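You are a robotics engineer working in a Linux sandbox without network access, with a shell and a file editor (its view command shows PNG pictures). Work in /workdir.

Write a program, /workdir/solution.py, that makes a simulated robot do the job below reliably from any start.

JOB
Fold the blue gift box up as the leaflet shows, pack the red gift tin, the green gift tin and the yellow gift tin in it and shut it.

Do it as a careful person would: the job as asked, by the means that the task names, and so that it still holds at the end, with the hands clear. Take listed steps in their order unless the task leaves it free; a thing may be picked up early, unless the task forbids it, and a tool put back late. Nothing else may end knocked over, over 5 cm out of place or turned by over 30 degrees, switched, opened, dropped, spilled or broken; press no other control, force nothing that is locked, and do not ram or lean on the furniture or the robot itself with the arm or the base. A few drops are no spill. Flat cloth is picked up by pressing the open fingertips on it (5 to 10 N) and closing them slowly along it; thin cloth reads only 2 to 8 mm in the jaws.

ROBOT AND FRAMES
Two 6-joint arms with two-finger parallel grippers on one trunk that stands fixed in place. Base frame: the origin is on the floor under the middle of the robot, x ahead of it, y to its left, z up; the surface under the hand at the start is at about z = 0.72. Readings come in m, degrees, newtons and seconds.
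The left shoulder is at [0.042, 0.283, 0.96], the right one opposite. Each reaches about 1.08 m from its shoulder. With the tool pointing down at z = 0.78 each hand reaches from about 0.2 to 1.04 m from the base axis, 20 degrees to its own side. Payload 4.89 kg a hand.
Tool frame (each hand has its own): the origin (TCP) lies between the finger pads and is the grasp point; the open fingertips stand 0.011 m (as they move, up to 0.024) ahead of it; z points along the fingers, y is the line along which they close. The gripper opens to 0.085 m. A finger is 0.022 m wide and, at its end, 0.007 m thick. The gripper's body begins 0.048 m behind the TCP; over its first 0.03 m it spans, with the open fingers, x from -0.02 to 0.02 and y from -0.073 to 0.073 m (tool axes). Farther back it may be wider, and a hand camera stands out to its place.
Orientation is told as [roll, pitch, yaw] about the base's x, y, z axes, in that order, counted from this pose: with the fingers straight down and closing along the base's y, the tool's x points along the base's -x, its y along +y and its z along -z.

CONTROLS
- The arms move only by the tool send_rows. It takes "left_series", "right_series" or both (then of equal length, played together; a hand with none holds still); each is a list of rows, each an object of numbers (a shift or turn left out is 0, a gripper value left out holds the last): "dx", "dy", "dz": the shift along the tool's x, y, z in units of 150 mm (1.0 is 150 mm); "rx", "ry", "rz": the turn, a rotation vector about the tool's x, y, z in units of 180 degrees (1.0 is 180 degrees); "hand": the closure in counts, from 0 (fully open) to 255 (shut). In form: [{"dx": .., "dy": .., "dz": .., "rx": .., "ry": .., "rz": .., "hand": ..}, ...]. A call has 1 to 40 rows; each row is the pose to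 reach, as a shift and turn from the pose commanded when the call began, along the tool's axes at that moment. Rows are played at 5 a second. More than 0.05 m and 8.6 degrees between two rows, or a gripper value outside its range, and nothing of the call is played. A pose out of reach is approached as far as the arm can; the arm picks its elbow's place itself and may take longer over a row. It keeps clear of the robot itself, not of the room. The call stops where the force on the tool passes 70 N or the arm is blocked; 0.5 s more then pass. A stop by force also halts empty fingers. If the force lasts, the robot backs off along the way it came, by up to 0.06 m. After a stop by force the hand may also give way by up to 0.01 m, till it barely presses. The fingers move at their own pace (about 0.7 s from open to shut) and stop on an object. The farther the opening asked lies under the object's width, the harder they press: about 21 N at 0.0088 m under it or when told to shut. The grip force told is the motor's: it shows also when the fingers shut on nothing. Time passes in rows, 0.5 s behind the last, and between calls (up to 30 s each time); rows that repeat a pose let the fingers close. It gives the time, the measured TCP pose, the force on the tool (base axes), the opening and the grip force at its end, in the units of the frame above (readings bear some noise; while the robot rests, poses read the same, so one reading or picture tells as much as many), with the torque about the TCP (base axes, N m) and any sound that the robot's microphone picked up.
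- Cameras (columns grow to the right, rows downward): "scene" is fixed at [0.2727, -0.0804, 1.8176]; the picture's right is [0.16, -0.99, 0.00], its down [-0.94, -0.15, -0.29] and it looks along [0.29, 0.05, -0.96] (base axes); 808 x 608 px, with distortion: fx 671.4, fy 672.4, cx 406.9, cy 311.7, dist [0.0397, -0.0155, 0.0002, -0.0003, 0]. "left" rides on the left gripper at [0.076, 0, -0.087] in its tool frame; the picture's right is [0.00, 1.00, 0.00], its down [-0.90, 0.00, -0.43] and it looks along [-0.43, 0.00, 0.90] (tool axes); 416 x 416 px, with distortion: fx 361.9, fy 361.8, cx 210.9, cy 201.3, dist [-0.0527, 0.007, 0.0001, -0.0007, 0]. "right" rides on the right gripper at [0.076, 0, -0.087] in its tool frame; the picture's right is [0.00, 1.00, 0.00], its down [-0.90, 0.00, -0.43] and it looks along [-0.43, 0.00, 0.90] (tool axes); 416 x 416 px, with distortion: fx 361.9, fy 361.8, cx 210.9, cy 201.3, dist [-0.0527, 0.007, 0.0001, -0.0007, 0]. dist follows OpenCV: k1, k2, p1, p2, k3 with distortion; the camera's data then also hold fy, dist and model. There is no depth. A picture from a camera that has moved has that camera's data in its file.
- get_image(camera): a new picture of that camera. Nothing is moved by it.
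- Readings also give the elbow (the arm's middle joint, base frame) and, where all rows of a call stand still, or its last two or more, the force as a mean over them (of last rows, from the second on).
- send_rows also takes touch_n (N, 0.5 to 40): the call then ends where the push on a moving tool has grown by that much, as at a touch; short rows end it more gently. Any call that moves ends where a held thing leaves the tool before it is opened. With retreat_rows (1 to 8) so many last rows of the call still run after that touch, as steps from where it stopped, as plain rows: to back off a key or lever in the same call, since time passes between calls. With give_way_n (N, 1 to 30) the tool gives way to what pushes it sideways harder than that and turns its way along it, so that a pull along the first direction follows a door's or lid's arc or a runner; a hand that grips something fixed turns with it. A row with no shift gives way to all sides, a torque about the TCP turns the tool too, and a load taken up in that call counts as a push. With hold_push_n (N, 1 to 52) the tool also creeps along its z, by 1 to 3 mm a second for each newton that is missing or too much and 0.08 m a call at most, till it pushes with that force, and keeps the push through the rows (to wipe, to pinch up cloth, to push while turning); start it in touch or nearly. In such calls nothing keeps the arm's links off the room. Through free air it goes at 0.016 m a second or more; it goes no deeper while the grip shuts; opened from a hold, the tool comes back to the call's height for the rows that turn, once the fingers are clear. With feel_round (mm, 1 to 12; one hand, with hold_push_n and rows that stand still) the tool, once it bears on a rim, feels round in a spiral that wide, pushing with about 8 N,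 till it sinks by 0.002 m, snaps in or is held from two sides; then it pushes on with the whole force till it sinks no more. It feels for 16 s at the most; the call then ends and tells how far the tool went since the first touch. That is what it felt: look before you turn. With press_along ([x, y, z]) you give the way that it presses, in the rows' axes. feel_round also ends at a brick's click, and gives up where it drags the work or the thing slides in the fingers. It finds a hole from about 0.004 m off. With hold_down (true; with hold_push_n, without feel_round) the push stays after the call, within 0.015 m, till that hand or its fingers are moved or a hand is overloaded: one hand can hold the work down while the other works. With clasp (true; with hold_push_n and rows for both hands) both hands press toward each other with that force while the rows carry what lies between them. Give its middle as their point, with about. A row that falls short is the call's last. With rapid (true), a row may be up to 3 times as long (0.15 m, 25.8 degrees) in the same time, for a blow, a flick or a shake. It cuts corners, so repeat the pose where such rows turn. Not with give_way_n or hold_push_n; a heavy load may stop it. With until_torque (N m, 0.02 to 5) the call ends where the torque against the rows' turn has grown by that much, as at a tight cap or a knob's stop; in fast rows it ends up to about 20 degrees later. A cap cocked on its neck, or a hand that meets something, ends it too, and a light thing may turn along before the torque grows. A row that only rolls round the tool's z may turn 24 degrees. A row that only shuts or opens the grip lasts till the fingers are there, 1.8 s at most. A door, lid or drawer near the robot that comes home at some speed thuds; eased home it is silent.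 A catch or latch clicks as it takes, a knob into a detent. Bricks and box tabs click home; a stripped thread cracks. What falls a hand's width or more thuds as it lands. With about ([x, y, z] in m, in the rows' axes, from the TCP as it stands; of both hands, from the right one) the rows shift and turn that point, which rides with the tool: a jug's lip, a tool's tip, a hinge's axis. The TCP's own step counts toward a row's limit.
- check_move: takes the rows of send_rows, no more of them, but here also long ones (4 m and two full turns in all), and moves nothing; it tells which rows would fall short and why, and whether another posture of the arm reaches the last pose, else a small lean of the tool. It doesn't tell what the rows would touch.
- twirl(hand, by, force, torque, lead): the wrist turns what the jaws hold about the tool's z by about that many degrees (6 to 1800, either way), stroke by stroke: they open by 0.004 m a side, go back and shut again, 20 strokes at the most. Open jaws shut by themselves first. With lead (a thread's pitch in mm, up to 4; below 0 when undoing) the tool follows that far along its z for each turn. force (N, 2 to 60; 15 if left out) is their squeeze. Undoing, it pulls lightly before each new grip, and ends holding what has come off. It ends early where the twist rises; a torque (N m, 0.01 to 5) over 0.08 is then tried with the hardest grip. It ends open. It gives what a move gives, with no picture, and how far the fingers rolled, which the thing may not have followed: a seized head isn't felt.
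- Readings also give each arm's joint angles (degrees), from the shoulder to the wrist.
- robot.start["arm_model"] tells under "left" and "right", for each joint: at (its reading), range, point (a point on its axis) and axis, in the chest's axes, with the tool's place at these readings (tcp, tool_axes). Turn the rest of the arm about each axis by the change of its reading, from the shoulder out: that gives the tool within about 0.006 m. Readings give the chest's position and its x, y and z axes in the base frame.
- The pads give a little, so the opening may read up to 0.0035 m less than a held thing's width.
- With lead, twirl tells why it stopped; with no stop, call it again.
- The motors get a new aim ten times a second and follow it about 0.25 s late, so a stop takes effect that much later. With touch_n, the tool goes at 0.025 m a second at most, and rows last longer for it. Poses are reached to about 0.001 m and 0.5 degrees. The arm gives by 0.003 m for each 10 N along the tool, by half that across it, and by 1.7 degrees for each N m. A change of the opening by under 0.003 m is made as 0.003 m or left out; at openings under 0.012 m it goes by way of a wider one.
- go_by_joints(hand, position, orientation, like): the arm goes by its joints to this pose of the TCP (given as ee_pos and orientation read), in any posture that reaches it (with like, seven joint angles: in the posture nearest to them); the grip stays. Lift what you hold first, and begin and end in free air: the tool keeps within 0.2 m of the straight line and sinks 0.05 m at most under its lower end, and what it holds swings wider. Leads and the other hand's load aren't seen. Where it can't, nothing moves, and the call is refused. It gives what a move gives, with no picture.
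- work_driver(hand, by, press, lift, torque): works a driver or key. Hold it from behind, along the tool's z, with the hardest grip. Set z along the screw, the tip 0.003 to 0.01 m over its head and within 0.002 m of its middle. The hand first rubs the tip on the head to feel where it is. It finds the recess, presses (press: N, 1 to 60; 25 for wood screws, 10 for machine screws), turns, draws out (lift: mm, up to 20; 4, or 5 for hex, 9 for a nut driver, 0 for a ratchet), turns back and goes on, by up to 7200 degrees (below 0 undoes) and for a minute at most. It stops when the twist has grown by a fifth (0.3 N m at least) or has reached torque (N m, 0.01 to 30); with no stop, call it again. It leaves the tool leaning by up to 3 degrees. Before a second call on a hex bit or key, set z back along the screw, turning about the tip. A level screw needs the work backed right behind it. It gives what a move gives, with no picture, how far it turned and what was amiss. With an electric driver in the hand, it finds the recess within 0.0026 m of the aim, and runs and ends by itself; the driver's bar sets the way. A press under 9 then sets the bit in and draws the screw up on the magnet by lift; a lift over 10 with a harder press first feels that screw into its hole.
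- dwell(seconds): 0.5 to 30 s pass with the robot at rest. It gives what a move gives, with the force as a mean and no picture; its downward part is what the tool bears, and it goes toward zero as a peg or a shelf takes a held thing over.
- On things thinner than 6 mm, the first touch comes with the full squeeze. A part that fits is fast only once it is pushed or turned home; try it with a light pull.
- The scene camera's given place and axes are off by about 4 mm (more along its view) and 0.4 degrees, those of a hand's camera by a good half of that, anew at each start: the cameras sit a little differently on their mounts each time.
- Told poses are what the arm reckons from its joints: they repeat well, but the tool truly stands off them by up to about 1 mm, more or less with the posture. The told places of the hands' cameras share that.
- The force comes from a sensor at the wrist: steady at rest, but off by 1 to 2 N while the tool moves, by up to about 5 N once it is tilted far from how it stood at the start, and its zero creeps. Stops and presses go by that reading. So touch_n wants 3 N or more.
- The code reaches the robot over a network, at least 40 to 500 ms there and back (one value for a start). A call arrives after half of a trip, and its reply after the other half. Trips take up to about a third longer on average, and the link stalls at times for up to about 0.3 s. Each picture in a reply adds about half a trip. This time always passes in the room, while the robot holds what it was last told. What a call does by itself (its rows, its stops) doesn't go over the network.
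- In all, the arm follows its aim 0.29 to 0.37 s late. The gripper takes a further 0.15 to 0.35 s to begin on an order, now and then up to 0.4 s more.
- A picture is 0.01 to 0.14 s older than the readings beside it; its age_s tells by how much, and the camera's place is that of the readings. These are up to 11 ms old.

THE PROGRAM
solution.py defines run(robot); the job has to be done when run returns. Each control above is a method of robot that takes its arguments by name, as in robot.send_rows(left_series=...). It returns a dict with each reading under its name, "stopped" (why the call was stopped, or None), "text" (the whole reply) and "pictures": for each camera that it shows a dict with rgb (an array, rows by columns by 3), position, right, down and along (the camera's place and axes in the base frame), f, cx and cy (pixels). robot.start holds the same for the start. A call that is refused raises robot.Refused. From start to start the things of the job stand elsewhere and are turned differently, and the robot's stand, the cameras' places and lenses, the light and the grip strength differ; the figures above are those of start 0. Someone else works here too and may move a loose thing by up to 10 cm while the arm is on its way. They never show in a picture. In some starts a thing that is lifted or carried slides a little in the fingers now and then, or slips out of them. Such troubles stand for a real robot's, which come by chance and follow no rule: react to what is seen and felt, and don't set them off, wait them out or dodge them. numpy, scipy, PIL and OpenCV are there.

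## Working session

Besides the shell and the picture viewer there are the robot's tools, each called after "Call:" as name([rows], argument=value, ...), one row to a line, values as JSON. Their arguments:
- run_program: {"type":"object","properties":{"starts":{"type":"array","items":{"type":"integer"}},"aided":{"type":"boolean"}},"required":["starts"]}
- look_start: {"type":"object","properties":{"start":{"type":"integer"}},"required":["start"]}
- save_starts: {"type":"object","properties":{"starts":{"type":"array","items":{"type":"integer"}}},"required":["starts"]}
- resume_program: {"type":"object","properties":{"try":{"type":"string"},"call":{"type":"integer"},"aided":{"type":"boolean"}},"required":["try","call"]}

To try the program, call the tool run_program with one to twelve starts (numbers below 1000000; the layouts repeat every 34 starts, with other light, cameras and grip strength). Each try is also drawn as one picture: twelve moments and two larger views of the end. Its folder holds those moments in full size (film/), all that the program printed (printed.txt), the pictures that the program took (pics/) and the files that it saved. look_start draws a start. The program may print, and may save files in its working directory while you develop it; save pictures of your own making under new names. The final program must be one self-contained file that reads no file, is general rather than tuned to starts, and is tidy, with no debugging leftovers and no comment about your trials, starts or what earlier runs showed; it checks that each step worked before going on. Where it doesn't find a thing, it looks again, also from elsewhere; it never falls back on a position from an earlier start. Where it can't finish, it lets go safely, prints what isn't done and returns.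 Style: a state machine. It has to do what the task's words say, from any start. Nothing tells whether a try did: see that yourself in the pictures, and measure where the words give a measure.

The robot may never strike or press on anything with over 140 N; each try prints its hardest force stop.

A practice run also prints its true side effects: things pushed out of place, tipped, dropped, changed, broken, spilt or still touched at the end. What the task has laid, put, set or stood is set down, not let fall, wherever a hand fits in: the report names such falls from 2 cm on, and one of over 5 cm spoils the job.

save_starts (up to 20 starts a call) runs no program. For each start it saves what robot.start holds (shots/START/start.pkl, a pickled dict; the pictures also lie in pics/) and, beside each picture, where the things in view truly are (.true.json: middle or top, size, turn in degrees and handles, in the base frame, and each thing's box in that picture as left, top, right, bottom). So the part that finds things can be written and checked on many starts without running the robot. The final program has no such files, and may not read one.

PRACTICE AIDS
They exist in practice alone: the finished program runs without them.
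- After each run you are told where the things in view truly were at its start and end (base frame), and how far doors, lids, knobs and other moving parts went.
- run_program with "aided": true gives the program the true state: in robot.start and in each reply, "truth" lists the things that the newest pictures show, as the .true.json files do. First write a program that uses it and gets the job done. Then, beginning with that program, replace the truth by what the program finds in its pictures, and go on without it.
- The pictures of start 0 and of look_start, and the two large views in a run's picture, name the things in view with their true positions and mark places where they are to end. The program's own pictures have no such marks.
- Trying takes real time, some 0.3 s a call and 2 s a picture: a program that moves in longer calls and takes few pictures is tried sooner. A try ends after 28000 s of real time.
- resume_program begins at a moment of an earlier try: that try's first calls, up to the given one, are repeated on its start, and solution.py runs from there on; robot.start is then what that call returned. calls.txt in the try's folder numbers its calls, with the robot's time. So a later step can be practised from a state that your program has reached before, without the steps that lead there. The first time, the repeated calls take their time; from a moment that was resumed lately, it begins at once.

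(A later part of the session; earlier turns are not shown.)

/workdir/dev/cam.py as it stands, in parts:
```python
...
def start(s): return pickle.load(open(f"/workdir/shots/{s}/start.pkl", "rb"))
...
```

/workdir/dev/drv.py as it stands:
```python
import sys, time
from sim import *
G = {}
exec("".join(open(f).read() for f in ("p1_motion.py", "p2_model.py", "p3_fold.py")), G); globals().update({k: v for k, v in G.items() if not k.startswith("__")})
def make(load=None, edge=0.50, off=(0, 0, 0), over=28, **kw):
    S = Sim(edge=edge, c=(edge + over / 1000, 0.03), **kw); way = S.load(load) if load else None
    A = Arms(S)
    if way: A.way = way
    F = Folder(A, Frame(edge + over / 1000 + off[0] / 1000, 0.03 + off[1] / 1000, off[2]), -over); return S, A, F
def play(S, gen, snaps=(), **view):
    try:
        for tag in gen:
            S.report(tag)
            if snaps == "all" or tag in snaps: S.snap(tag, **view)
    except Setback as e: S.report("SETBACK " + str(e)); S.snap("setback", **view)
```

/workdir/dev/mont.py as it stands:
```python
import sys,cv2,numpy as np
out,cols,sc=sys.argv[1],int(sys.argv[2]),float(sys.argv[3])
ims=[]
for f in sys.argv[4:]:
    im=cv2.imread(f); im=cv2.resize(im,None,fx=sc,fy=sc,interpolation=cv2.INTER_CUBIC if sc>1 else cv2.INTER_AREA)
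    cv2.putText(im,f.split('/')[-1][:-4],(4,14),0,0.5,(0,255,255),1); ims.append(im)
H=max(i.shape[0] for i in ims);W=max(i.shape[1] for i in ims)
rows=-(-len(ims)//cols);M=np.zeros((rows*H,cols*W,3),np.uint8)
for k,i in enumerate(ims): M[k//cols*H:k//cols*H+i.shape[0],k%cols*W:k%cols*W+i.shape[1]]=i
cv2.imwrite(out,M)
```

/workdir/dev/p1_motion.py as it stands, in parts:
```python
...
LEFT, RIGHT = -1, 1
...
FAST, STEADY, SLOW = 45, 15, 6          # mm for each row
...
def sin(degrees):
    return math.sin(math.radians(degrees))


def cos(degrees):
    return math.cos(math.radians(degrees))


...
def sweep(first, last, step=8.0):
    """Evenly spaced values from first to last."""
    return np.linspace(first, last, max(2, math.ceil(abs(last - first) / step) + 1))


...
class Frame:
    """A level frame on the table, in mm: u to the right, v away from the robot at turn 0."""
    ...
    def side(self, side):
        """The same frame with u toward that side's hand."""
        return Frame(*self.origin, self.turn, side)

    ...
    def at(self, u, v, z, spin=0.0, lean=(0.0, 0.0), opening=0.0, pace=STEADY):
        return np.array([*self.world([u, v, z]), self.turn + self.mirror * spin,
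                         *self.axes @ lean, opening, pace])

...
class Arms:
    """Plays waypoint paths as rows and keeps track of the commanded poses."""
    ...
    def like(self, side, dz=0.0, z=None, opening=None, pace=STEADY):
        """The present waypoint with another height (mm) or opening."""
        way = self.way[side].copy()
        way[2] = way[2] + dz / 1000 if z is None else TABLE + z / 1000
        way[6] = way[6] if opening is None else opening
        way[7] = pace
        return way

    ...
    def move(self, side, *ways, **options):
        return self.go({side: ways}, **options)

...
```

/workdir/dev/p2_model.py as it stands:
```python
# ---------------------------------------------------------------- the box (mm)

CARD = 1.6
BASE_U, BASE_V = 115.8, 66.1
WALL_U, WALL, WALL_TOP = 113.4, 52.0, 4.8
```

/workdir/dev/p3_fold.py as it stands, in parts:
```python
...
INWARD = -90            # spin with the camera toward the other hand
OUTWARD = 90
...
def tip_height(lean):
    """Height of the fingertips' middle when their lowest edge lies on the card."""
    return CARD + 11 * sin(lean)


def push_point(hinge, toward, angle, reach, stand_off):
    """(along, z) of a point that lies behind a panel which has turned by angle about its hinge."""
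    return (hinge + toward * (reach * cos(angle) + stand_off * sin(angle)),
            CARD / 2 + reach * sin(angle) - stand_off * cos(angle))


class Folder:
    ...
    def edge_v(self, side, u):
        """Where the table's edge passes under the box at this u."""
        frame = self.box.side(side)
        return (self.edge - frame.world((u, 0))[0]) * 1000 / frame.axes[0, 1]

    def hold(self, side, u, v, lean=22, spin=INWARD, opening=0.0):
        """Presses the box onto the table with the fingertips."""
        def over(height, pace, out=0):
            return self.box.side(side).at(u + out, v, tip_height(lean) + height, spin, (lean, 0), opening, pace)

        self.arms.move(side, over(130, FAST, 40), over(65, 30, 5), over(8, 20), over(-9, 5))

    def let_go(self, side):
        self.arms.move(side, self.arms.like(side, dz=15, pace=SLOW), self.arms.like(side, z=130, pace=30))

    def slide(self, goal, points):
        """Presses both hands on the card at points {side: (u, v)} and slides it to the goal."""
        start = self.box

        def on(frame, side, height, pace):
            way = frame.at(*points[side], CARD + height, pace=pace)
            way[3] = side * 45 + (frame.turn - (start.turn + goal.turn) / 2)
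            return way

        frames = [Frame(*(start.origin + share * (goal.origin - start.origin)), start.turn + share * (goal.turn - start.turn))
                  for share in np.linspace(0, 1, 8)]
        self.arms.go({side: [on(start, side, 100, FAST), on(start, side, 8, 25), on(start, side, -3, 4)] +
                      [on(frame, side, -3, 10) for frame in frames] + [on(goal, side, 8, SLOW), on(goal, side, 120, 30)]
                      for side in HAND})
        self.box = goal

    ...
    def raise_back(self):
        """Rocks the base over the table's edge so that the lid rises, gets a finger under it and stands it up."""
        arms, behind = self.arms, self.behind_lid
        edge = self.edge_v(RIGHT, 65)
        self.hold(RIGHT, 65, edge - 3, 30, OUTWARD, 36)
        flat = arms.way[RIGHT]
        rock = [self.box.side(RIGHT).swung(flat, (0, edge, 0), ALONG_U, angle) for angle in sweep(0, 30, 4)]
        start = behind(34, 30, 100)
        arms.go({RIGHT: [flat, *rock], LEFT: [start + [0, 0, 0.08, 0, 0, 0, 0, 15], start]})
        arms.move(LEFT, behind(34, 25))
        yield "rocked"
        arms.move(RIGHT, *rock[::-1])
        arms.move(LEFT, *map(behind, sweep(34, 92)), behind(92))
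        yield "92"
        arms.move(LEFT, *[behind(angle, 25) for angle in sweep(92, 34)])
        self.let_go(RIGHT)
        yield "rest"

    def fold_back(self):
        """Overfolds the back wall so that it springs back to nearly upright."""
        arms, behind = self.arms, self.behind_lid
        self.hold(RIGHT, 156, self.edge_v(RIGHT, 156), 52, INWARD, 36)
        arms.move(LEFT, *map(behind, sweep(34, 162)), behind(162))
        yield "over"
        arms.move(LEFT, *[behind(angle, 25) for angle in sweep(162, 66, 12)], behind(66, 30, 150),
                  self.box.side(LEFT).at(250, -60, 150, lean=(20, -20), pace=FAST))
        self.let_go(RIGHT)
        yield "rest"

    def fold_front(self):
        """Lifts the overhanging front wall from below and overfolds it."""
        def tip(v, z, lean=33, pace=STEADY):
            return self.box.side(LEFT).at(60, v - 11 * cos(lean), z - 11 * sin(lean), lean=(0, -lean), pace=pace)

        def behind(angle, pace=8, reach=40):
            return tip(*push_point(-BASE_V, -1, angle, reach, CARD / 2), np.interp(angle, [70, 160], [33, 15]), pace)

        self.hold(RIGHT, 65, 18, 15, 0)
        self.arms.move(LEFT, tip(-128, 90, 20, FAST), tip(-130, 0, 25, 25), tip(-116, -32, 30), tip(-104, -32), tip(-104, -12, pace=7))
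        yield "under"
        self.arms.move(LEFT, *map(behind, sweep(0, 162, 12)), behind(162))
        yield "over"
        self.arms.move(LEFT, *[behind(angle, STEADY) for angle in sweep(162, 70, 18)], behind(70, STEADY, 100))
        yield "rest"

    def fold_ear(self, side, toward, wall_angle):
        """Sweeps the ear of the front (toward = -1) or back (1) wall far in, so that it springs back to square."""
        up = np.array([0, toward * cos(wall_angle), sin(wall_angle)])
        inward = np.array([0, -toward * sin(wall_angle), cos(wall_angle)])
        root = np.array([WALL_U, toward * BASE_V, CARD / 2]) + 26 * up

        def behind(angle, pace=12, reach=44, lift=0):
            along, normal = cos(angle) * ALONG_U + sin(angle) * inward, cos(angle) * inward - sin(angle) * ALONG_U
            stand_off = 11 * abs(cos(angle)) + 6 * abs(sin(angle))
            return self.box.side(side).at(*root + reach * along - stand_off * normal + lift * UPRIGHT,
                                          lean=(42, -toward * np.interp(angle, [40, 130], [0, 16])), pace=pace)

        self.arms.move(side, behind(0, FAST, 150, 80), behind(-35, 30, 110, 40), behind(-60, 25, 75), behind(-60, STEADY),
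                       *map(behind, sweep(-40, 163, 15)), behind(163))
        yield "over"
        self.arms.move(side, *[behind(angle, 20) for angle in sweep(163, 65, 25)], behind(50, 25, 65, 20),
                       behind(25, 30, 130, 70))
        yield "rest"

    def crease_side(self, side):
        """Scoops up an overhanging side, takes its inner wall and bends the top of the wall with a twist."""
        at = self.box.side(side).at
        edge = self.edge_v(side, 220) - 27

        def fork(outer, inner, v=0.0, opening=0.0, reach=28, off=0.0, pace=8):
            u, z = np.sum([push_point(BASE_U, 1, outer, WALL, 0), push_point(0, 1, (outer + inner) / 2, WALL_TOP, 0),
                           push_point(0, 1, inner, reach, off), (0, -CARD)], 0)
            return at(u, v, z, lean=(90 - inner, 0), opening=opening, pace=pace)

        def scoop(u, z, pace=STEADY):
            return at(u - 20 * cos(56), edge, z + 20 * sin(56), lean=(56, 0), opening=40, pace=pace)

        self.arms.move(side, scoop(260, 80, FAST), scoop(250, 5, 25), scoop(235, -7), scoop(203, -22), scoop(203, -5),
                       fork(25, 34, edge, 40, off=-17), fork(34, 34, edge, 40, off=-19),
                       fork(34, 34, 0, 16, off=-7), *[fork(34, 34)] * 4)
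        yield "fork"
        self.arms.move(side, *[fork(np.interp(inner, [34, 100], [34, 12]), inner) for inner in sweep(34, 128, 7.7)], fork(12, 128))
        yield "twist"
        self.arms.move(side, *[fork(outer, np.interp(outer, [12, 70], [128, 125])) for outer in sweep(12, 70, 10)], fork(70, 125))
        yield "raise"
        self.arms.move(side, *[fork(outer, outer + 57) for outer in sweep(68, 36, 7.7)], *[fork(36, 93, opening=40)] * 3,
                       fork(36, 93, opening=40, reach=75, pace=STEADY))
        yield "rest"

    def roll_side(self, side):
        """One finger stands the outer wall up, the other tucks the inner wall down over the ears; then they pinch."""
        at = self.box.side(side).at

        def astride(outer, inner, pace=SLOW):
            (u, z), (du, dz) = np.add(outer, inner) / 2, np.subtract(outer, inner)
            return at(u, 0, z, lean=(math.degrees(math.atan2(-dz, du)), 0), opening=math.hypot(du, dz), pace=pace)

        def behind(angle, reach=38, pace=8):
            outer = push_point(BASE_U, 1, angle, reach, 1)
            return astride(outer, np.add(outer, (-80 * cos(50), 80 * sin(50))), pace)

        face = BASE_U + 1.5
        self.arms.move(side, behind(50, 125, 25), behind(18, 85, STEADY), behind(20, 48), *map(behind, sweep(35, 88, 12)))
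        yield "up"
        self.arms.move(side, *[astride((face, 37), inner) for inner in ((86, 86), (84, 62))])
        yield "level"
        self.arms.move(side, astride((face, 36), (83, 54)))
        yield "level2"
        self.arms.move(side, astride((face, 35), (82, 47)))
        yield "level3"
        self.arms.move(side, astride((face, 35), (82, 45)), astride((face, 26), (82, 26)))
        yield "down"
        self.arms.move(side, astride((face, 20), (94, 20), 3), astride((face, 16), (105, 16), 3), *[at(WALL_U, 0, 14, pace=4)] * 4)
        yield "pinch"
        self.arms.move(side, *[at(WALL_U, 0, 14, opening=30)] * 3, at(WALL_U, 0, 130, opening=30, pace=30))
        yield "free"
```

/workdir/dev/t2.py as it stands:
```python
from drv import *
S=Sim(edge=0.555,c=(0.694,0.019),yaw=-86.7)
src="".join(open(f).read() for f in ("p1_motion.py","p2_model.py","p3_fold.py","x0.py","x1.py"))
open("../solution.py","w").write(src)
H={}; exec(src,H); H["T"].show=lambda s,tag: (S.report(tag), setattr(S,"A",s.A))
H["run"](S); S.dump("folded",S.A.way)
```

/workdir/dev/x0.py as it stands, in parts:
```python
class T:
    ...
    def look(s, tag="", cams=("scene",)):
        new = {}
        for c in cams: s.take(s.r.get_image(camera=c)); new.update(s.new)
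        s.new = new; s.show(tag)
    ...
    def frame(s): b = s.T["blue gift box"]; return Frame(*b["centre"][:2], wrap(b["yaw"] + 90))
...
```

View /workdir/start0/pics/000_scene.png

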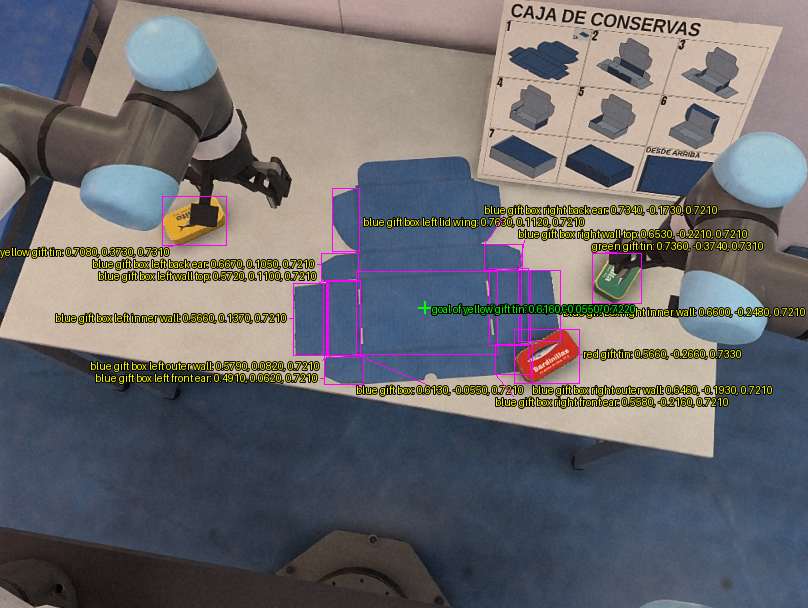

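```bash
cd /workdir; ls runs/012_start31 runs/013_start31 runs/013_start31/pics | head -80; cat runs/012_start31/printed.txt | cut -c1-260 | head -50; cat runs/013_start31/printed.txt | cut -c1-260
```

```text
runs/012_start31:
calls.txt
film
film.png
pics
printed.txt
solution.py

runs/013_start31:
calls.txt
film
film.png
pics
printed.txt
solution.py

runs/013_start31/pics:
067_scene.json
067_scene.png
068_scene.json
068_scene.png
070_scene.json
070_scene.png
071_left.json
071_left.png
072_right.json
072_right.png
074_scene.json
074_scene.png
075_left.json
075_left.png
076_right.json
076_right.png
078_scene.json
078_scene.png
079_left.json
079_left.png
080_right.json
080_right.png
082_scene.json
082_scene.png
083_left.json
083_left.png
084_right.json
084_right.png
086_scene.json
086_scene.png
087_left.json
087_left.png
088_right.json
088_right.png
090_scene.json
090_scene.png
091_left.json
091_left.png
092_right.json
092_right.png
094_scene.json
094_scene.png
095_left.json
095_left.png
096_right.json
096_right.png
[ 0.742  0.089  0.786 69.927  0.099 75.195  0.    45.   ] [ 5.55e-01 -6.40e-02  7.51e-01  9.01e+01  5.20e-02 -3.00e+01  4.16e+01
  4.50e+01]
start t=35 ([0.574, 0.0, 0.721], -90.0, 0) llw=13 bw=46 F [3 5 2] [-1  0 -1] clicks 0
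back:over t=50 ([0.572, -0.001, 0.721], -89.0, 0) llw=12 lid=6 F [1 2 2] [-4 -1 15] clicks 0
back:rest t=60 ([0.572, -0.002, 0.721], -89.0, 0) bw=63 F [1 1 0] [-1  0 -1] clicks 0
front:over t=76 ([0.577, -0.001, 0.721], -91.0, 0) fw=131 bw=62 F [-1  0  2] [ 0  0 12] clicks 0
front:rest t=79 ([0.577, -0.001, 0.721], -91.0, 0) bw=62 fw=68 F [ 1  0 -1] [ 0  0 12] clicks 0
lfe:over t=87 ([0.577, -0.001, 0.721], -91.0, 0) lfe=144 bw=62 fw=65 F [1 3 2] [ 1  2 13] clicks 0
lfe:rest t=90 ([0.577, -0.001, 0.721], -91.0, 0) bw=62 fw=64 F [1 2 1] [ 0  1 13] clicks 0
lbe:rest t=101 ([0.577, -0.001, 0.721], -91.0, 0) bw=57 fw=64 llw=12 F [1 2 2] [ 0  1 13] clicks 0
rfe:rest t=121 ([0.576, -0.001, 0.721], -91.0, 0) lbe=75 lfe=76 bw=57 fw=64 llw=12 F [ 0  3 16] [-1 -1 -1] clicks 0
rbe:rest t=132 ([0.576, -0.001, 0.721], -91.0, 0) lbe=75 lfe=76 bw=57 fw=64 llw=12 F [ 0  2 16] [-1  0 -1] clicks 0
crease:fork t=140 ([0.577, -0.001, 0.721], -91.0, 0) lbe=75 row=34 lfe=76 bw=57 rfe=74 rbe=75 fw=64 F [ 1  2 16] [-1 -3  0] clicks 0
crease:twist t=144 ([0.577, -0.001, 0.721], -91.0, 0) riw=94 row=14 rwt=20 rfe=74 rbe=75 lbe=75 lfe=76 bw=57 fw=64 F [ 1  1 16] [-1 -3  3] clicks 0
crease:raise t=148 ([0.577, -0.001, 0.721], -91.0, 0) riw=46 rwt=9 lbe=75 row=70 rfe=80 rbe=78 lfe=76 bw=57 fw=64 F [ 1  2 16] [ 1 -1  3] clicks 0
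crease:rest t=152 ([0.577, -0.001, 0.721], -91.0, 0) lbe=75 riw=49 lfe=76 bw=57 rwt=8 fw=64 rfe=74 rbe=75 row=34 F [ 1  2 16] [0 0 0] clicks 0
pressed t=160 ([0.577, -0.001, 0.721], -91.0, 0) lbe=74 lfe=75 llw=6 riw=49 rwt=8 rfe=74 rbe=79 F [0 1 7] [0 0 0] clicks 0
roll:up t=166 ([0.577, 0.021, 0.73], -91.0, 4) riw=41 rwt=2 row=36 rfe=82 rbe=86 lbe=104 lfe=103 low=4 llw=8 F [0 1 6] [-1 -3 -2] clicks 0
roll:level t=168 ([0.577, 0.028, 0.726], -90.0, 2) riw=38 rwt=5 row=42 lbe=112 lfe=110 rfe=84 rbe=86 low=2 llw=8 F [0 0 6] [-1 -1 -1] clicks 0
roll:down t=170 ([0.577, 0.03, 0.721], -90.0, 0) rwt=6 riw=39 row=54 rfe=85 rbe=87 lbe=113 lfe=112 llw=8 F [ 0 -1  5] [ 0 -1  1] clicks 0
roll:pinch t=173 ([0.578, 0.02, 0.721], -90.0, 0) rwt=9 riw=28 row=62 rbe=87 rfe=86 lfe=100 lbe=102 llw=8 F [0 0 5] [ 1 10 28] clicks 0
roll:free t=177 ([0.577, 0.009, 0.721], -90.0, 0) lbe=90 lfe=89 llw=8 riw=-44 rwt=44 rfe=83 rbe=82 row=42 F [0 1 4] [0 0 0] clicks 0
end t=180 ([0.577, 0.009, 0.721], -90.0, 0) riw=-44 rwt=44 llw=8 lbe=75 lfe=76 rfe=74 rbe=75 row=42 lid=-1 F [0 0 0] [0 0 0] clicks 0
start t=153 ([0.577, -0.001, 0.721], -91.0, 0) lbe=75 riw=49 lfe=76 bw=57 rwt=8 fw=64 rfe=74 rbe=75 row=34 F [ 1  2 16] [0 0 0] clicks 0
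up t=159 ([0.577, -0.001, 0.721], -91.0, 0) riw=46 rwt=7 row=86 rfe=90 rbe=93 lbe=75 lfe=76 bw=57 fw=64 F [ 0  2 16] [-1 -3 -2] clicks 0
level t=162 ([0.577, -0.001, 0.721], -91.0, 0) rwt=8 riw=59 row=95 rfe=110 rbe=114 lbe=75 lfe=76 bw=59 fw=66 F [ 1  2 16] [-1  1  6] clicks 0
level2 t=165 ([0.577, -0.001, 0.721], -91.0, 0) rwt=8 riw=63 row=98 rfe=117 rbe=122 lbe=75 lfe=76 bw=61 fw=68 F [ 1  2 16] [-1  4 12] clicks 0
level3 t=167 ([0.578, -0.002, 0.721], -91.0, 0) rwt=9 riw=65 row=102 rfe=126 rbe=132 lbe=75 lfe=76 bw=65 fw=72 F [ 1  1 16] [-2  7 18] clicks 0
down t=170 ([0.578, -0.003, 0.721], -91.0, 0) rwt=9 riw=68 row=97 rfe=116 rbe=124 lbe=75 lfe=76 bw=64 fw=71 F [ 0 -1 16] [ 0 -1  8] clicks 0
pinch t=174 ([0.578, -0.003, 0.721], -91.0, 0) rwt=9 row=96 riw=71 rfe=115 rbe=124 lbe=75 lfe=76 bw=64 fw=71 F [ 0 -1 16] [ 1  6 12] clicks 0
free t=183 ([0.578, -0.003, 0.721], -90.0, 0) lbe=75 lfe=76 riw=49 bw=63 fw=69 rwt=8 rfe=75 rbe=76 row=58 F [ 1 -1 16] [0 0 0] clicks 0
```

```bash
cd /workdir; python dev/mont.py v/a.png 4 0.9 runs/013_start31/pics/0{71,75,83,95}_left.png runs/013_start31/pics/0{72,76,84,96}_right.png
```

```text
(no output)
```

View /workdir/v/a.png

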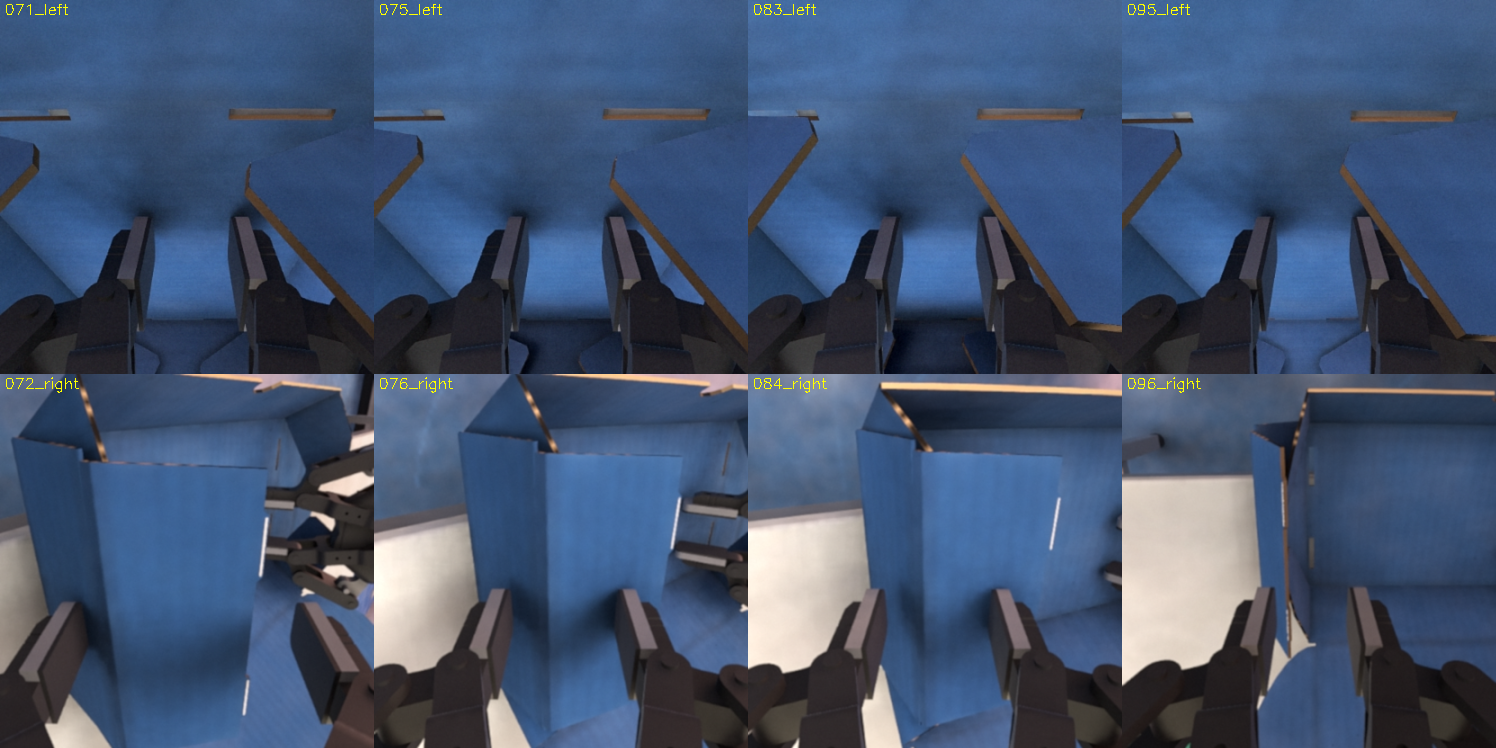

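```bash
cd /workdir/dev; sed -i 's/off\[2\]), -over)/off[2]), edge)/' drv.py
cat > x1.py <<'EOF'
def run(robot):
    A = Arms(robot); t = T(robot, A); EDGE = 0.555
    F = Folder(A, t.frame() if "blue gift box" in t.T else None, EDGE); ALL = ("scene", "left", "right")
    def sync(): F.box = t.frame()
    if robot.start["time"] < 1:
        F.slide(Frame(EDGE + 0.020, 0.0, 0), {LEFT: (-140, 30), RIGHT: (140, 30)}); t.look("slid"); sync()
        t.play(F.raise_back(), "raise"); sync()
    else: A.way[LEFT][6] = 0; t.look("start"); sync()
    try:
        behind = F.behind_lid; at = F.box.side(LEFT).at
        F.hold(RIGHT, 156, F.edge_v(RIGHT, 156) + 8, 52, INWARD, 36)
        A.move(LEFT, *map(behind, sweep(34, 120)))
        A.move(LEFT, at(50, 38, 44, 0, (20, 18), pace=8)); t.look("b130", ALL)
        for z in (28, 20, 14, 9):
            A.move(LEFT, at(50, 34, z, 0, (20, 0), pace=5)); t.look(f"b z{z}", ALL)
        A.move(LEFT, at(50, 38, 44, 0, (20, 18), pace=10), *[behind(angle, 25) for angle in sweep(120, 66, 12)], behind(66, 30, 150),
               at(250, -60, 150, lean=(20, -20), pace=FAST))
        F.let_go(RIGHT); t.look("back rest", ALL); sync(); at = F.box.side(LEFT).at
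        def tip(v, z, lean=33, pace=STEADY): return at(60, v - 11 * cos(lean), z - 11 * sin(lean), lean=(0, -lean), pace=pace)
        def beh(angle, pace=8, reach=42): return tip(*push_point(-BASE_V, -1, angle, reach, CARD / 2), np.interp(angle, [70, 160], [33, 15]), pace)
        F.hold(RIGHT, 65, 18, 15, 0)
        A.move(LEFT, tip(-128, 90, 20, FAST), tip(-130, 0, 25, 25), tip(-116, -32, 30), tip(-104, -32), tip(-104, -12, pace=7), *map(beh, sweep(0, 130, 12)))
        for z in (24, 18, 13, 8):
            A.move(LEFT, tip(-33, z, 18, 5)); t.look(f"f z{z}", ALL)
        A.move(LEFT, *[beh(angle, STEADY) for angle in sweep(135, 70, 18)], beh(70, STEADY, 100)); t.look("front rest", ALL)
    except Setback as e: print(e); t.look("setback", ALL)
EOF
python t2.py 2>&1 | cut -c1-300
```

```text
[slid 8s] x=578 yaw=-90 lock= | l:pad>low=19.3 r:pad>row=15.6
[raise:rocked 19s] bw=-3 lid=-2 x=575 tilt=30 | 
[raise:92 26s] bw=90 lid=7 llw=12 x=578 tilt=0 | l:linkp>llw=1.0 l:couplerp>llw=1.9 l:back>llw=0.9 l:back>lid=0.9 l:pad>lid=0.9
[raise:rest 31s] bw=44 lid=1 llw=14 x=577 | l:pad>lid=0.9 l:back>lid=0.7 l:couplerp>llw=1.1
[b130 44s] bw=123 lid=3 llw=12 rwt=1 x=569 yaw=-87 | l:couplerp>llw=0.8 r:pad>row=21.9 l:back>llw=0.7 l:back>lid=1.0 l:pad>lid=2.4
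[b z28 46s] bw=141 lbe=-4 rbe=-4 | l:pad>bw=4.2 r:pad>row=21.7
[b z20 47s] bw=145 lid=2 lbe=-8 rbe=-8 | l:pad>bw=12.7 r:pad>row=21.7
[b z14 47s] bw=158 lbe=-79 rbe=-79 | l:pad>bw=22.8 r:pad>row=21.7
[b z9 48s] bw=161 lbe=-78 rbe=-87 | l:pad>bw=10.7 l:couplerp>lbe=2.0 r:pad>row=21.7
[back rest 57s] bw=84 lid=0 lbe=-38 rbe=-43 llw=11 x=557 yaw=-83 | l:pad>bw=4.3 r:pad>row=21.9 l:pad>lid=2.1
[f z24 72s] fw=142 bw=86 lfe=-4 rfe=-4 lbe=-37 rwt=0 x=558 | l:pad>fw=5.5
   near {'arm-card': (17, 'right:w3', 'rlw', 69.5), 'room': (37, 'left:w2', 'bar', 64.9)}
[f z18 73s] fw=145 bw=85 lfe=-8 rfe=-8 | l:pad>fw=12.0
   near {'arm-card': (17, 'right:w3', 'rlw', 72.6)}
[f z13 74s] fw=146 bw=84 lfe=-10 rfe=-10 rbe=-42 tilt=1 | l:pad>fw=19.2
[f z8 75s] fw=162 bw=85 lid=-1 lfe=-89 rfe=-89 tilt=0 | l:pad>fw=24.6 r:block>rlw=0.1
   near {'arm-card': (16, 'right:w3', 'rlw', 74.2)}
[front rest 77s] fw=84 bw=86 lfe=-43 rfe=-43 rbe=-43 | l:pad>fw=3.9
   near {'arm-card': (18, 'right:w3', 'rlw', 76.7)}
```

```bash
cd /workdir; tail -25 solution.py | cut -c1-160 | head -12; ls runs
```

```text
    A = Arms(robot); t = T(robot, A); EDGE = 0.555
    F = Folder(A, t.frame() if "blue gift box" in t.T else None, EDGE); ALL = ("scene", "left", "right")
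    def sync(): F.box = t.frame()
    if robot.start["time"] < 1:
        F.slide(Frame(EDGE + 0.020, 0.0, 0), {LEFT: (-140, 30), RIGHT: (140, 30)}); t.look("slid"); sync()
        t.play(F.raise_back(), "raise"); sync()
    else: A.way[LEFT][6] = 0; t.look("start"); sync()
    try:
        behind = F.behind_lid; at = F.box.side(LEFT).at
        F.hold(RIGHT, 156, F.edge_v(RIGHT, 156) + 8, 52, INWARD, 36)
        A.move(LEFT, *map(behind, sweep(34, 120)))
        A.move(LEFT, at(50, 38, 44, 0, (20, 18), pace=8)); t.look("b130", ALL)
003_start31
004_start31
005_start31
006_start31
007_start31
008_start31
009_start31
010_start31
011_start31
012_start31
013_start31
```

Call:
resume_program(try="runs/012_start31", call=13, aided=true)

```text
start 31: the program ran to its end; ended at 99 s after 51 calls; force stops 0; side effects: tin gift is still touched; tin gift right dust is still touched; tin gift flap is still touched; picture: runs/014_start31/film.png
truly, at the start (base frame, m): blue gift box middle [0.694, 0.019, 0.721], turned -87.0 degrees; red gift tin middle [0.671, -0.384, 0.731], turned 179.0 degrees; blue gift box inside top [0.698, 0.02, 0.722], turned -87.0 degrees; green gift tin middle [0.825, -0.295, 0.731], turned -81.0 degrees; yellow gift tin middle [0.856, 0.404, 0.731], turned 53.0 degrees; blue gift box right front ear middle [0.61, -0.127, 0.721], turned to -0.0 degrees (shut 90.0, open 0.0); blue gift box left inner wall middle [0.685, 0.217, 0.721], turned to 0.0 degrees (shut 90.0, open 0.0); blue gift box right inner wall middle [0.703, -0.179, 0.721], turned to 0.0 degrees (shut 90.0, open 0.0); blue gift box left wall top middle [0.686, 0.189, 0.721], turned to 0.0 degrees (shut 90.0, open 0.0); blue gift box right wall top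 middle [0.701, -0.151, 0.721], turned to 0.0 degrees (shut 90.0, open 0.0); blue gift box left outer wall middle [0.687, 0.161, 0.721], turned to 0.0 degrees (shut 90.0, open 0.0); blue gift box right outer wall middle [0.7, -0.122, 0.721], turned to 0.0 degrees (shut 90.0, open 0.0); blue gift box left front ear middle [0.597, 0.158, 0.721], turned to -0.0 degrees (shut 90.0, open 0.0); blue gift box left back ear middle [0.778, 0.166, 0.721], turned to 0.0 degrees (shut 90.0, open 0.0); blue gift box front wall middle [0.602, 0.015, 0.721], turned to 0.0 degrees (shut 90.0, open 0.0); blue gift box right back ear middle [0.791, -0.119, 0.721], turned to 0.0 degrees (shut 90.0, open 0.0)
truly, at the end (base frame, m): blue gift box middle [0.606, 0.033, 0.721], turned -92.0 degrees; red gift tin middle [0.671, -0.384, 0.731], turned 179.0 degrees; blue gift box inside top [0.61, 0.033, 0.722], turned -92.0 degrees; green gift tin middle [0.825, -0.295, 0.731], turned -81.0 degrees; yellow gift tin middle [0.856, 0.404, 0.731], turned 53.0 degrees; blue gift box right outer wall middle [0.602, -0.109, 0.721], turned to 0.3 degrees (shut 90.0, open 0.0); blue gift box right wall top middle [0.601, -0.137, 0.721], turned to 1.0 degrees (shut 90.0, open 0.0); blue gift box right front ear middle [0.511, -0.107, 0.721], turned to 0.1 degrees (shut 90.0, open 0.0); blue gift box right lid wing middle [0.671, -0.096, 0.788], turned to 1.1 degrees (shut 90.0, open 0.0); blue gift box right inner wall middle [0.6, -0.165, 0.722], turned to -0.0 degrees (shut 90.0, open 0.0); blue gift box right back ear middle [0.691, -0.112, 0.728], turned to -0.9 degrees (shut 90.0, open 0.0); blue gift box front wall middle [0.514, 0.036, 0.721], turned to -0.8 degrees (shut 90.0, open 0.0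); blue gift box lid middle [0.678, 0.031, 0.786], turned to 113.6 degrees (shut 90.0, open 0.0); blue gift box back wall middle [0.697, 0.031, 0.729], turned to 18.5 degrees (shut 90.0, open 0.0); blue gift box tuck flap middle [0.619, 0.033, 0.851], turned to -1.4 degrees (shut 90.0, open 0.0); blue gift box left front ear middle [0.519, 0.178, 0.721], turned to 0.0 degrees (shut 90.0, open 0.0)
truly, parts that move: blue gift box right front ear turns from 90 (shut) to 0 (open) degrees: -0 at the start, -0 to 0.1 on the way, 0.1 at the end; blue gift box left inner wall turns from 90 (shut) to 0 (open) degrees: 0 at the start, 0 to 0 on the way, -0 at the end; blue gift box right inner wall turns from 90 (shut) to 0 (open) degrees: 0 at the start, 0 to 0 on the way, -0 at the end; blue gift box left wall top turns from 90 (shut) to 0 (open) degrees: 0 at the start, 0 to 0.1 on the way, 0 at the end; blue gift box right wall top turns from 90 (shut) to 0 (open) degrees: 0 at the start, 0 to 1 on the way, 1 at the end; blue gift box left outer wall turns from 90 (shut) to 0 (open) degrees: 0 at the start, 0 to 0 on the way, 0 at the end; blue gift box right outer wall turns from 90 (shut) to 0 (open) degrees: 0 at the start, -0.1 to 0.4 on the way, 0.3 at the end; blue gift box left front ear turns from 90 (shut) to 0 (open) degrees: -0 at the start, -0 to -0 on the way, 0 at the end
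start t=36 ([0.574, 0.0, 0.721], -90.0, 0) llw=13 bw=46 F [3 5 2] [-1  0 -1] clicks 0
b130 t=50 ([0.572, -0.001, 0.721], -89.0, 0) bw=128 lid=2 llw=12 F [1 2 2] [-5  1 22] clicks 0
b z28 t=53 ([0.572, -0.001, 0.721], -89.0, 0) rbe=-8 bw=144 lid=1 lbe=-7 llw=12 F [1 0 6] [-4  0 22] clicks 0
b z20 t=55 ([0.572, -0.001, 0.721], -89.0, 0) rbe=-19 bw=150 lbe=-19 lid=1 llw=12 F [ 1  2 13] [-4  1 22] clicks 0
b z14 t=57 ([0.572, -0.001, 0.721], -89.0, 0) bw=155 rbe=-31 lbe=-31 lid=1 llw=12 F [-1  2 17] [-4  0 22] clicks 0
b z9 t=59 ([0.572, -0.001, 0.721], -89.0, 0) bw=160 rbe=-50 lbe=-50 lid=1 llw=12 F [-3  1 20] [-4  1 22] clicks 0
back rest t=70 ([0.572, -0.002, 0.721], -89.0, 0) rbe=-26 llw=12 F [1 2 0] [-1 -1 -2] clicks 0
f z24 t=88 ([0.606, 0.033, 0.721], -92.0, 0) rlw=1 tf=-2 lid=114 bw=18 F [1 0 0] [-2 -1 15] clicks 0
f z18 t=90 ([0.606, 0.033, 0.721], -92.0, 0) rlw=1 tf=-2 lid=114 bw=18 F [1 0 0] [-2 -1 15] clicks 0
f z13 t=92 ([0.606, 0.033, 0.721], -92.0, 0) rlw=1 lid=114 tf=-2 bw=18 F [1 0 0] [-2 -1 15] clicks 0
f z8 t=94 ([0.606, 0.033, 0.721], -92.0, 0) rlw=1 lid=114 tf=-2 bw=18 F [0 0 0] [-2 -1 15] clicks 0
front rest t=98 ([0.606, 0.033, 0.721], -92.0, 0) rlw=1 lid=114 bw=18 tf=-1 F [ 1  1 -1] [-2 -1 15] clicks 0
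```

```bash
cd /workdir; cat runs/014_start31/calls.txt | cut -c1-150 | sed -n 14,60p; ls runs/014_start31/pics | grep png | tr '\n' ' '
```

```text
14 35.9 s get_image
15 43.6 s send_rows
16 48.9 s send_rows
17 50.3 s send_rows
18 50.5 s get_image
19 50.8 s get_image
20 51.1 s get_image
21 52.8 s send_rows
22 53.0 s get_image
23 53.4 s get_image
24 53.7 s get_image
25 55.0 s send_rows
26 55.2 s get_image
27 55.5 s get_image
28 55.9 s get_image
29 57.2 s send_rows
30 57.5 s get_image
31 57.8 s get_image
32 58.1 s get_image
33 59.2 s send_rows
34 59.4 s get_image
35 59.8 s get_image
36 60.0 s get_image
37 68.0 s send_rows
38 70.3 s send_rows
39 70.5 s get_image
40 70.8 s get_image
41 71.1 s get_image
42 76.7 s send_rows
43 85.5 s send_rows
44 86.5 s send_rows
45 87.9 s send_rows
46 88.2 s get_image
47 88.5 s get_image
48 88.8 s get_image
49 90.1 s send_rows
50 90.3 s get_image
51 90.6 s get_image
52 91.0 s get_image
53 92.1 s send_rows
54 92.3 s get_image
55 92.6 s get_image
56 92.9 s get_image
57 94.0 s send_rows
58 94.2 s get_image
59 94.6 s get_image
60 94.9 s get_image
018_scene.png 019_scene.png 025_scene.png 026_left.png 027_right.png 029_scene.png 030_left.png 031_right.png 033_scene.png 034_left.png 035_right.png 037_scene.png 038_left.png 039_right.png 041_scene.png 042_left.png 043_right.png 047_scene.png 048_left.png 049_right.png 056_scene.png 057_left.png 058_right.png 060_scene.png 061_left.png 062_right.png 064_scene.png 065_left.png 066_right.png 068_scene.png 069_left.png 070_right.png 072_scene.png 073_left.png 074_right.png 
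```

View /workdir/runs/014_start31/film.png

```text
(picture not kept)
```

```bash
cd /workdir/dev; python - <<'EOF'
s=open("p3_fold.py").read()
a=s.index("    def hold(self"); b=s.index("    def slide(self")
s=s[:a]+'''    def aside(self, side):
        """Where a hand waits beside the box."""
        return self.box.side(side).at(250, -30, 140, lean=(20, -8), pace=FAST)

    def hold(self, side, u=52, v=0, lean=(18, -14), spin=0, opening=0.0):
        """Presses the box onto the table with the fingertips."""
        def over(height, pace, out=0):
            return self.box.side(side).at(u + out, v, tip_height(lean[0] if spin else lean[1]) + height, spin, lean, opening, pace)

        self.arms.move(side, over(100, FAST, 30), over(65, 30, 5), over(8, 20), over(-8, 5))

    def let_go(self, side):
        self.arms.move(side, self.arms.like(side, dz=15, pace=SLOW), self.arms.like(side, z=100, pace=30), self.aside(side))

'''+s[b:]
s=s.replace("return CARD + 11 * sin(lean)","return CARD + 11 * abs(sin(lean))")
s=s.replace("self.hold(RIGHT, 65, edge - 3, 30, OUTWARD, 36)","self.hold(RIGHT, 65, edge - 3, (30, 0), OUTWARD, 36)")
a=s.index("    def fold_back(self"); b=s.index("    def fold_ear(self")
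s=s[:a]+'''    def fold_back(self):
        """Overfolds the back wall so that it springs back to nearly upright."""
        arms, behind, at = self.arms, self.behind_lid, self.box.side(LEFT).at
        self.hold(RIGHT, 156, self.edge_v(RIGHT, 156) + 8, (52, 0), INWARD, 36)
        above = at(50, 38, 44, 0, (20, 18), pace=10)
        arms.move(LEFT, *map(behind, sweep(34, 120)), above, at(50, 34, 28, 0, (20, 0), pace=8), *[at(50, 34, 8, 0, (20, 0), pace=4)] * 2)
        yield "over"
        arms.move(LEFT, above, *[behind(angle, 25) for angle in sweep(120, 72, 12)], behind(72, 30, 170), self.aside(LEFT))
        self.let_go(RIGHT)
        yield "rest"

    def fold_front(self):
        """Lifts the overhanging front wall from below and overfolds it."""
        def tip(v, z, lean=33, pace=STEADY):
            return self.box.side(LEFT).at(65, v - 11 * cos(lean), z - 11 * sin(lean), lean=(10, -lean), pace=pace)

        def behind(angle, pace=8, reach=42):
            return tip(*push_point(-BASE_V, -1, angle, reach, CARD / 2), np.interp(angle, [70, 130], [33, 18]), pace)

        self.hold(RIGHT, 60, 10)
        self.arms.move(LEFT, tip(-128, 90, 20, FAST), tip(-130, 0, 25, 25), tip(-116, -32, 30), tip(-104, -32), tip(-104, -12, pace=7),
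                       *map(behind, sweep(0, 130, 12)), tip(-33, 24, 18, SLOW), *[tip(-33, 8, 18, 4)] * 2)
        yield "over"
        self.arms.move(LEFT, *[behind(angle, STEADY) for angle in sweep(135, 75, 18)], behind(75, STEADY, 100), self.aside(LEFT))
        yield "rest"

'''+s[b:]
s=s.replace("behind(-35, 30, 110, 40), behind(-60, 25, 75), behind(-60, STEADY),\n                       *map(behind, sweep(-40, 163, 15))","behind(-45, 30, 110, 40), behind(-80, 25, 75), behind(-80, STEADY),\n                       *map(behind, sweep(-65, 163, 15))")
s=s.replace("def fork(outer, inner, v=0.0,","def fork(outer, inner, v=-8.0,").replace("fork(34, 34, 0, 16, off=-7)","fork(34, 34, opening=16, off=-7)")
s=s.replace("return at(u, 0, z, lean=(math.degrees(math.atan2(-dz, du)), 0)","return at(u, -6, z, lean=(math.degrees(math.atan2(-dz, du)), -4)")
s=s.replace("at(WALL_U, 0, 14, pace=4)","at(WALL_U, -6, 14, lean=(0, -4), pace=4)").replace("at(WALL_U, 0, 14, opening=30)] * 3, at(WALL_U, 0, 130, opening=30, pace=30)","at(WALL_U, -6, 14, lean=(0, -4), opening=30)] * 3, at(WALL_U, -15, 90, lean=(0, -4), opening=30, pace=30), self.aside(side)")
open("p3_fold.py","w").write(s)
EOF
cat > x1.py <<'EOF'
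def run(robot):
    A = Arms(robot); t = T(robot, A); EDGE = 0.555
    F = Folder(A, t.frame() if "blue gift box" in t.T else None, EDGE); ALL = ("scene", "left", "right")
    def sync(): F.box = t.frame()
    if robot.start["time"] < 1:
        F.slide(Frame(EDGE + 0.020, 0.0, 0), {LEFT: (-140, 30), RIGHT: (140, 30)}); t.look("slid"); sync()
        t.play(F.raise_back(), "raise"); sync()
    else: A.way[LEFT][6] = 0; t.look("start"); sync()
    try:
        for tag in F.fold_back(): t.look("back " + tag, ALL)
        sync(); t.play(F.fold_front(), "front"); sync()
        fw, bw = 82, 82
        t.play(F.fold_ear(LEFT, -1, fw), "lfe"); t.play(F.fold_ear(LEFT, 1, bw), "lbe"); A.move(LEFT, F.aside(LEFT))
        F.let_go(RIGHT); F.hold(LEFT)
        t.play(F.fold_ear(RIGHT, -1, fw), "rfe", ["over"]); t.play(F.fold_ear(RIGHT, 1, bw), "rbe", ["over"]); sync()
        t.play(F.crease_side(RIGHT), "crease"); sync()
        for tag in F.roll_side(RIGHT): t.look(tag, ALL)
        F.let_go(LEFT); F.hold(RIGHT); t.look("swapped"); sync()
        t.play(F.crease_side(LEFT), "crease", ["fork", "raise"]); sync()
        for tag in F.roll_side(LEFT): t.look(tag)
        F.let_go(RIGHT); t.look("end", ALL)
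    except Setback as e: print(e); t.look("setback", ALL)
EOF
python t2.py 2>&1 | cut -c1-260
```

```text
[slid 8s] x=578 yaw=-90 lock= | l:pad>low=19.3 r:pad>row=15.6
[raise:rocked 19s] bw=-3 lid=-2 x=575 tilt=30 | 
[raise:92 26s] bw=90 lid=7 llw=12 x=578 tilt=0 | l:linkp>llw=1.0 l:couplerp>llw=1.8 l:back>llw=1.0 l:back>lid=0.9 l:pad>lid=1.6
[raise:rest 33s] bw=44 lid=0 llw=14 x=576 | l:pad>lid=0.9 l:back>lid=1.3 l:back>llw=0.1 l:couplerp>llw=1.4
[back over 45s] bw=162 lid=4 lbe=-78 rbe=-90 llw=12 rwt=1 x=568 yaw=-87 | l:couplerp>llw=1.0 r:pad>row=19.6 l:back>llw=0.8 l:back>lid=1.0 l:pad>lid=2.6 l:pad>bw=24.6 l:couplerp>lbe=4.4
[back rest 56s] bw=84 lid=0 lbe=-37 rbe=-44 llw=11 rwt=0 x=555 yaw=-82 tilt=1 | l:pad>bw=3.6 r:pad>row=20.2 l:pad>lid=2.0
[front:over 70s] fw=146 lfe=-10 rfe=-10 x=556 yaw=-83 tilt=14 | l:pad>fw=18.4
   near {'room': (18, 'left:w2', 'bar', 61.8)}
[front:rest 73s] fw=75 bw=86 lid=-1 lfe=0 rfe=0 x=557 tilt=0 | l:pad>fw=6.0
[lfe:over 81s] fw=74 lid=0 lfe=155 | l:back>lfe=0.5 l:pad>lfe=0.6
   joints left [[-22, 1, 120, 135, 46, -20], [4, 34, 155, 189, 65, 11]]
[lfe:rest 84s] lfe=81 | l:pad>lfe=0.4
[lbe:over 92s] fw=75 lid=-3 lfe=80 lbe=163 llw=9 | l:back>lbe=0.3 l:pad>lbe=1.0 l:block>llw=0.3
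[lbe:rest 95s] lid=-1 lbe=85 llw=11 | l:pad>lbe=0.8 l:block>llw=0.3
[rfe:rest 112s] fw=74 bw=84 lid=0 lfe=79 rfe=73 lbe=84 rbe=-43 x=556 tilt=14 | r:pad>rfe=0.5 r:back>rfe=0.5
   near {'arm-card': (19, 'right:w3', 'rlw', 109.0)}
[rbe:rest 123s] bw=83 lid=1 rfe=72 rbe=82 x=560 y=2 yaw=-79 | r:linkn>rbe=1.0 r:linkp>rbe=0.2 r:elbowp>rbe=0.3 r:pad>rbe=1.1 r:block>rlw=5.1
[crease:fork 130s] bw=84 lid=0 rfe=71 rbe=81 | r:elbown>table=26.5 r:couplern>table=35.6
   near {'table': (0, 'right:couplern', 'table', 125.0)}
[crease:twist 134s] fw=81 bw=83 rfe=92 rlw=16 x=566 y=5 yaw=-74 | r:block>rlw=9.5 r:back>rfe=4.1
   near {'arm-card': (6, 'right:w3', 'tf', 133.3), 'arms': (37, 'left:w3', 'right:w3', 133.3)}
[crease:raise 137s] fw=75 bw=84 rfe=73 | r:back>rfe=2.5
   near {'arms': (35, 'left:w3', 'right:w3', 136.6), 'arm-card': (5, 'right:w3', 'tf', 136.6)}
[crease:rest 141s] rfe=72 y=4 | 
   near {'arms': (36, 'left:w3', 'right:w3', 137.3), 'arm-card': (5, 'right:w3', 'tf', 137.3)}
[up 147s] fw=74 bw=85 lid=1 rbe=84 y=5 | r:pad>riw=3.5 r:pad>rwt=4.0 r:pad>row=4.1
[level 148s] bw=84 lid=0 rbe=85 | r:pad>rbe=0.2
[level2 149s] bw=80 lid=-1 rlw=31 | r:pad>rbe=0.2 r:block>rlw=3.6
[level3 150s] bw=75 lid=-3 rfe=71 rlw=62 | r:pad>rbe=0.2 r:block>rlw=2.6
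[down 151s] bw=77 rlw=121 | r:pad>rbe=0.2 r:block>rlw=2.0
   near {'arm-card': (15, 'right:w3', 'rlw', 150.8)}
[pinch 154s] fw=75 bw=78 rfe=70 rbe=86 rlw=95 | r:pad>rbe=38.6 r:block>rlw=2.3 r:back>rfe=0.2 r:elbowp>rbe=15.8 r:elbown>rbe=15.6
   near {'arm-card': (5, 'right:w3', 'rlw', 153.3)}
[free 156s] fw=74 bw=82 lid=-1 rbe=82 rlw=60 | r:block>rlw=2.1 r:back>rfe=0.5 r:pad>rfe=0.3
   near {'arm-card': (4, 'right:w3', 'rlw', 154.4)}
[swapped 162s] fw=75 bw=83 lid=0 rfe=71 rbe=81 x=567 yaw=-73 tilt=0 | 
[crease:twist 173s] fw=80 lfe=88 low=14 lwt=46 liw=69 | l:pad>liw=52.8 l:back>lfe=3.3
   near {'table': (19, 'left:linkp', 'table', 164.9), 'arms': (34, 'left:w3', 'right:w3', 172.2)}
[crease:rest 180s] fw=75 lfe=80 lbe=85 low=33 lwt=21 liw=32 | l:back>lfe=2.0 l:pad>liw=54.0
   near {'arms': (33, 'left:w3', 'right:w3', 175.5)}
[up 185s] fw=74 lfe=88 lbe=89 low=87 | l:pad>low=1.8
[level 187s] fw=77 lfe=95 lbe=91 low=91 lwt=32 liw=48 | l:pad>low=2.0 l:pad>liw=2.0
[level2 188s] fw=78 lfe=93 lwt=34 liw=61 | l:pad>liw=2.5
[level3 189s] fw=79 lwt=35 liw=73 | l:pad>liw=2.5
[down 190s] fw=80 lfe=89 lbe=89 low=89 lwt=33 liw=102 | l:pad>liw=2.4
[pinch 193s] fw=85 bw=85 lid=1 tf=-1 rfe=72 low=90 lwt=90 liw=90 y=4 lock=l | l:pad>low=20.4 l:pad>liw=20.3
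[free 195s] lid=0 tf=0 | 
[end 198s] rfe=71 | 
```

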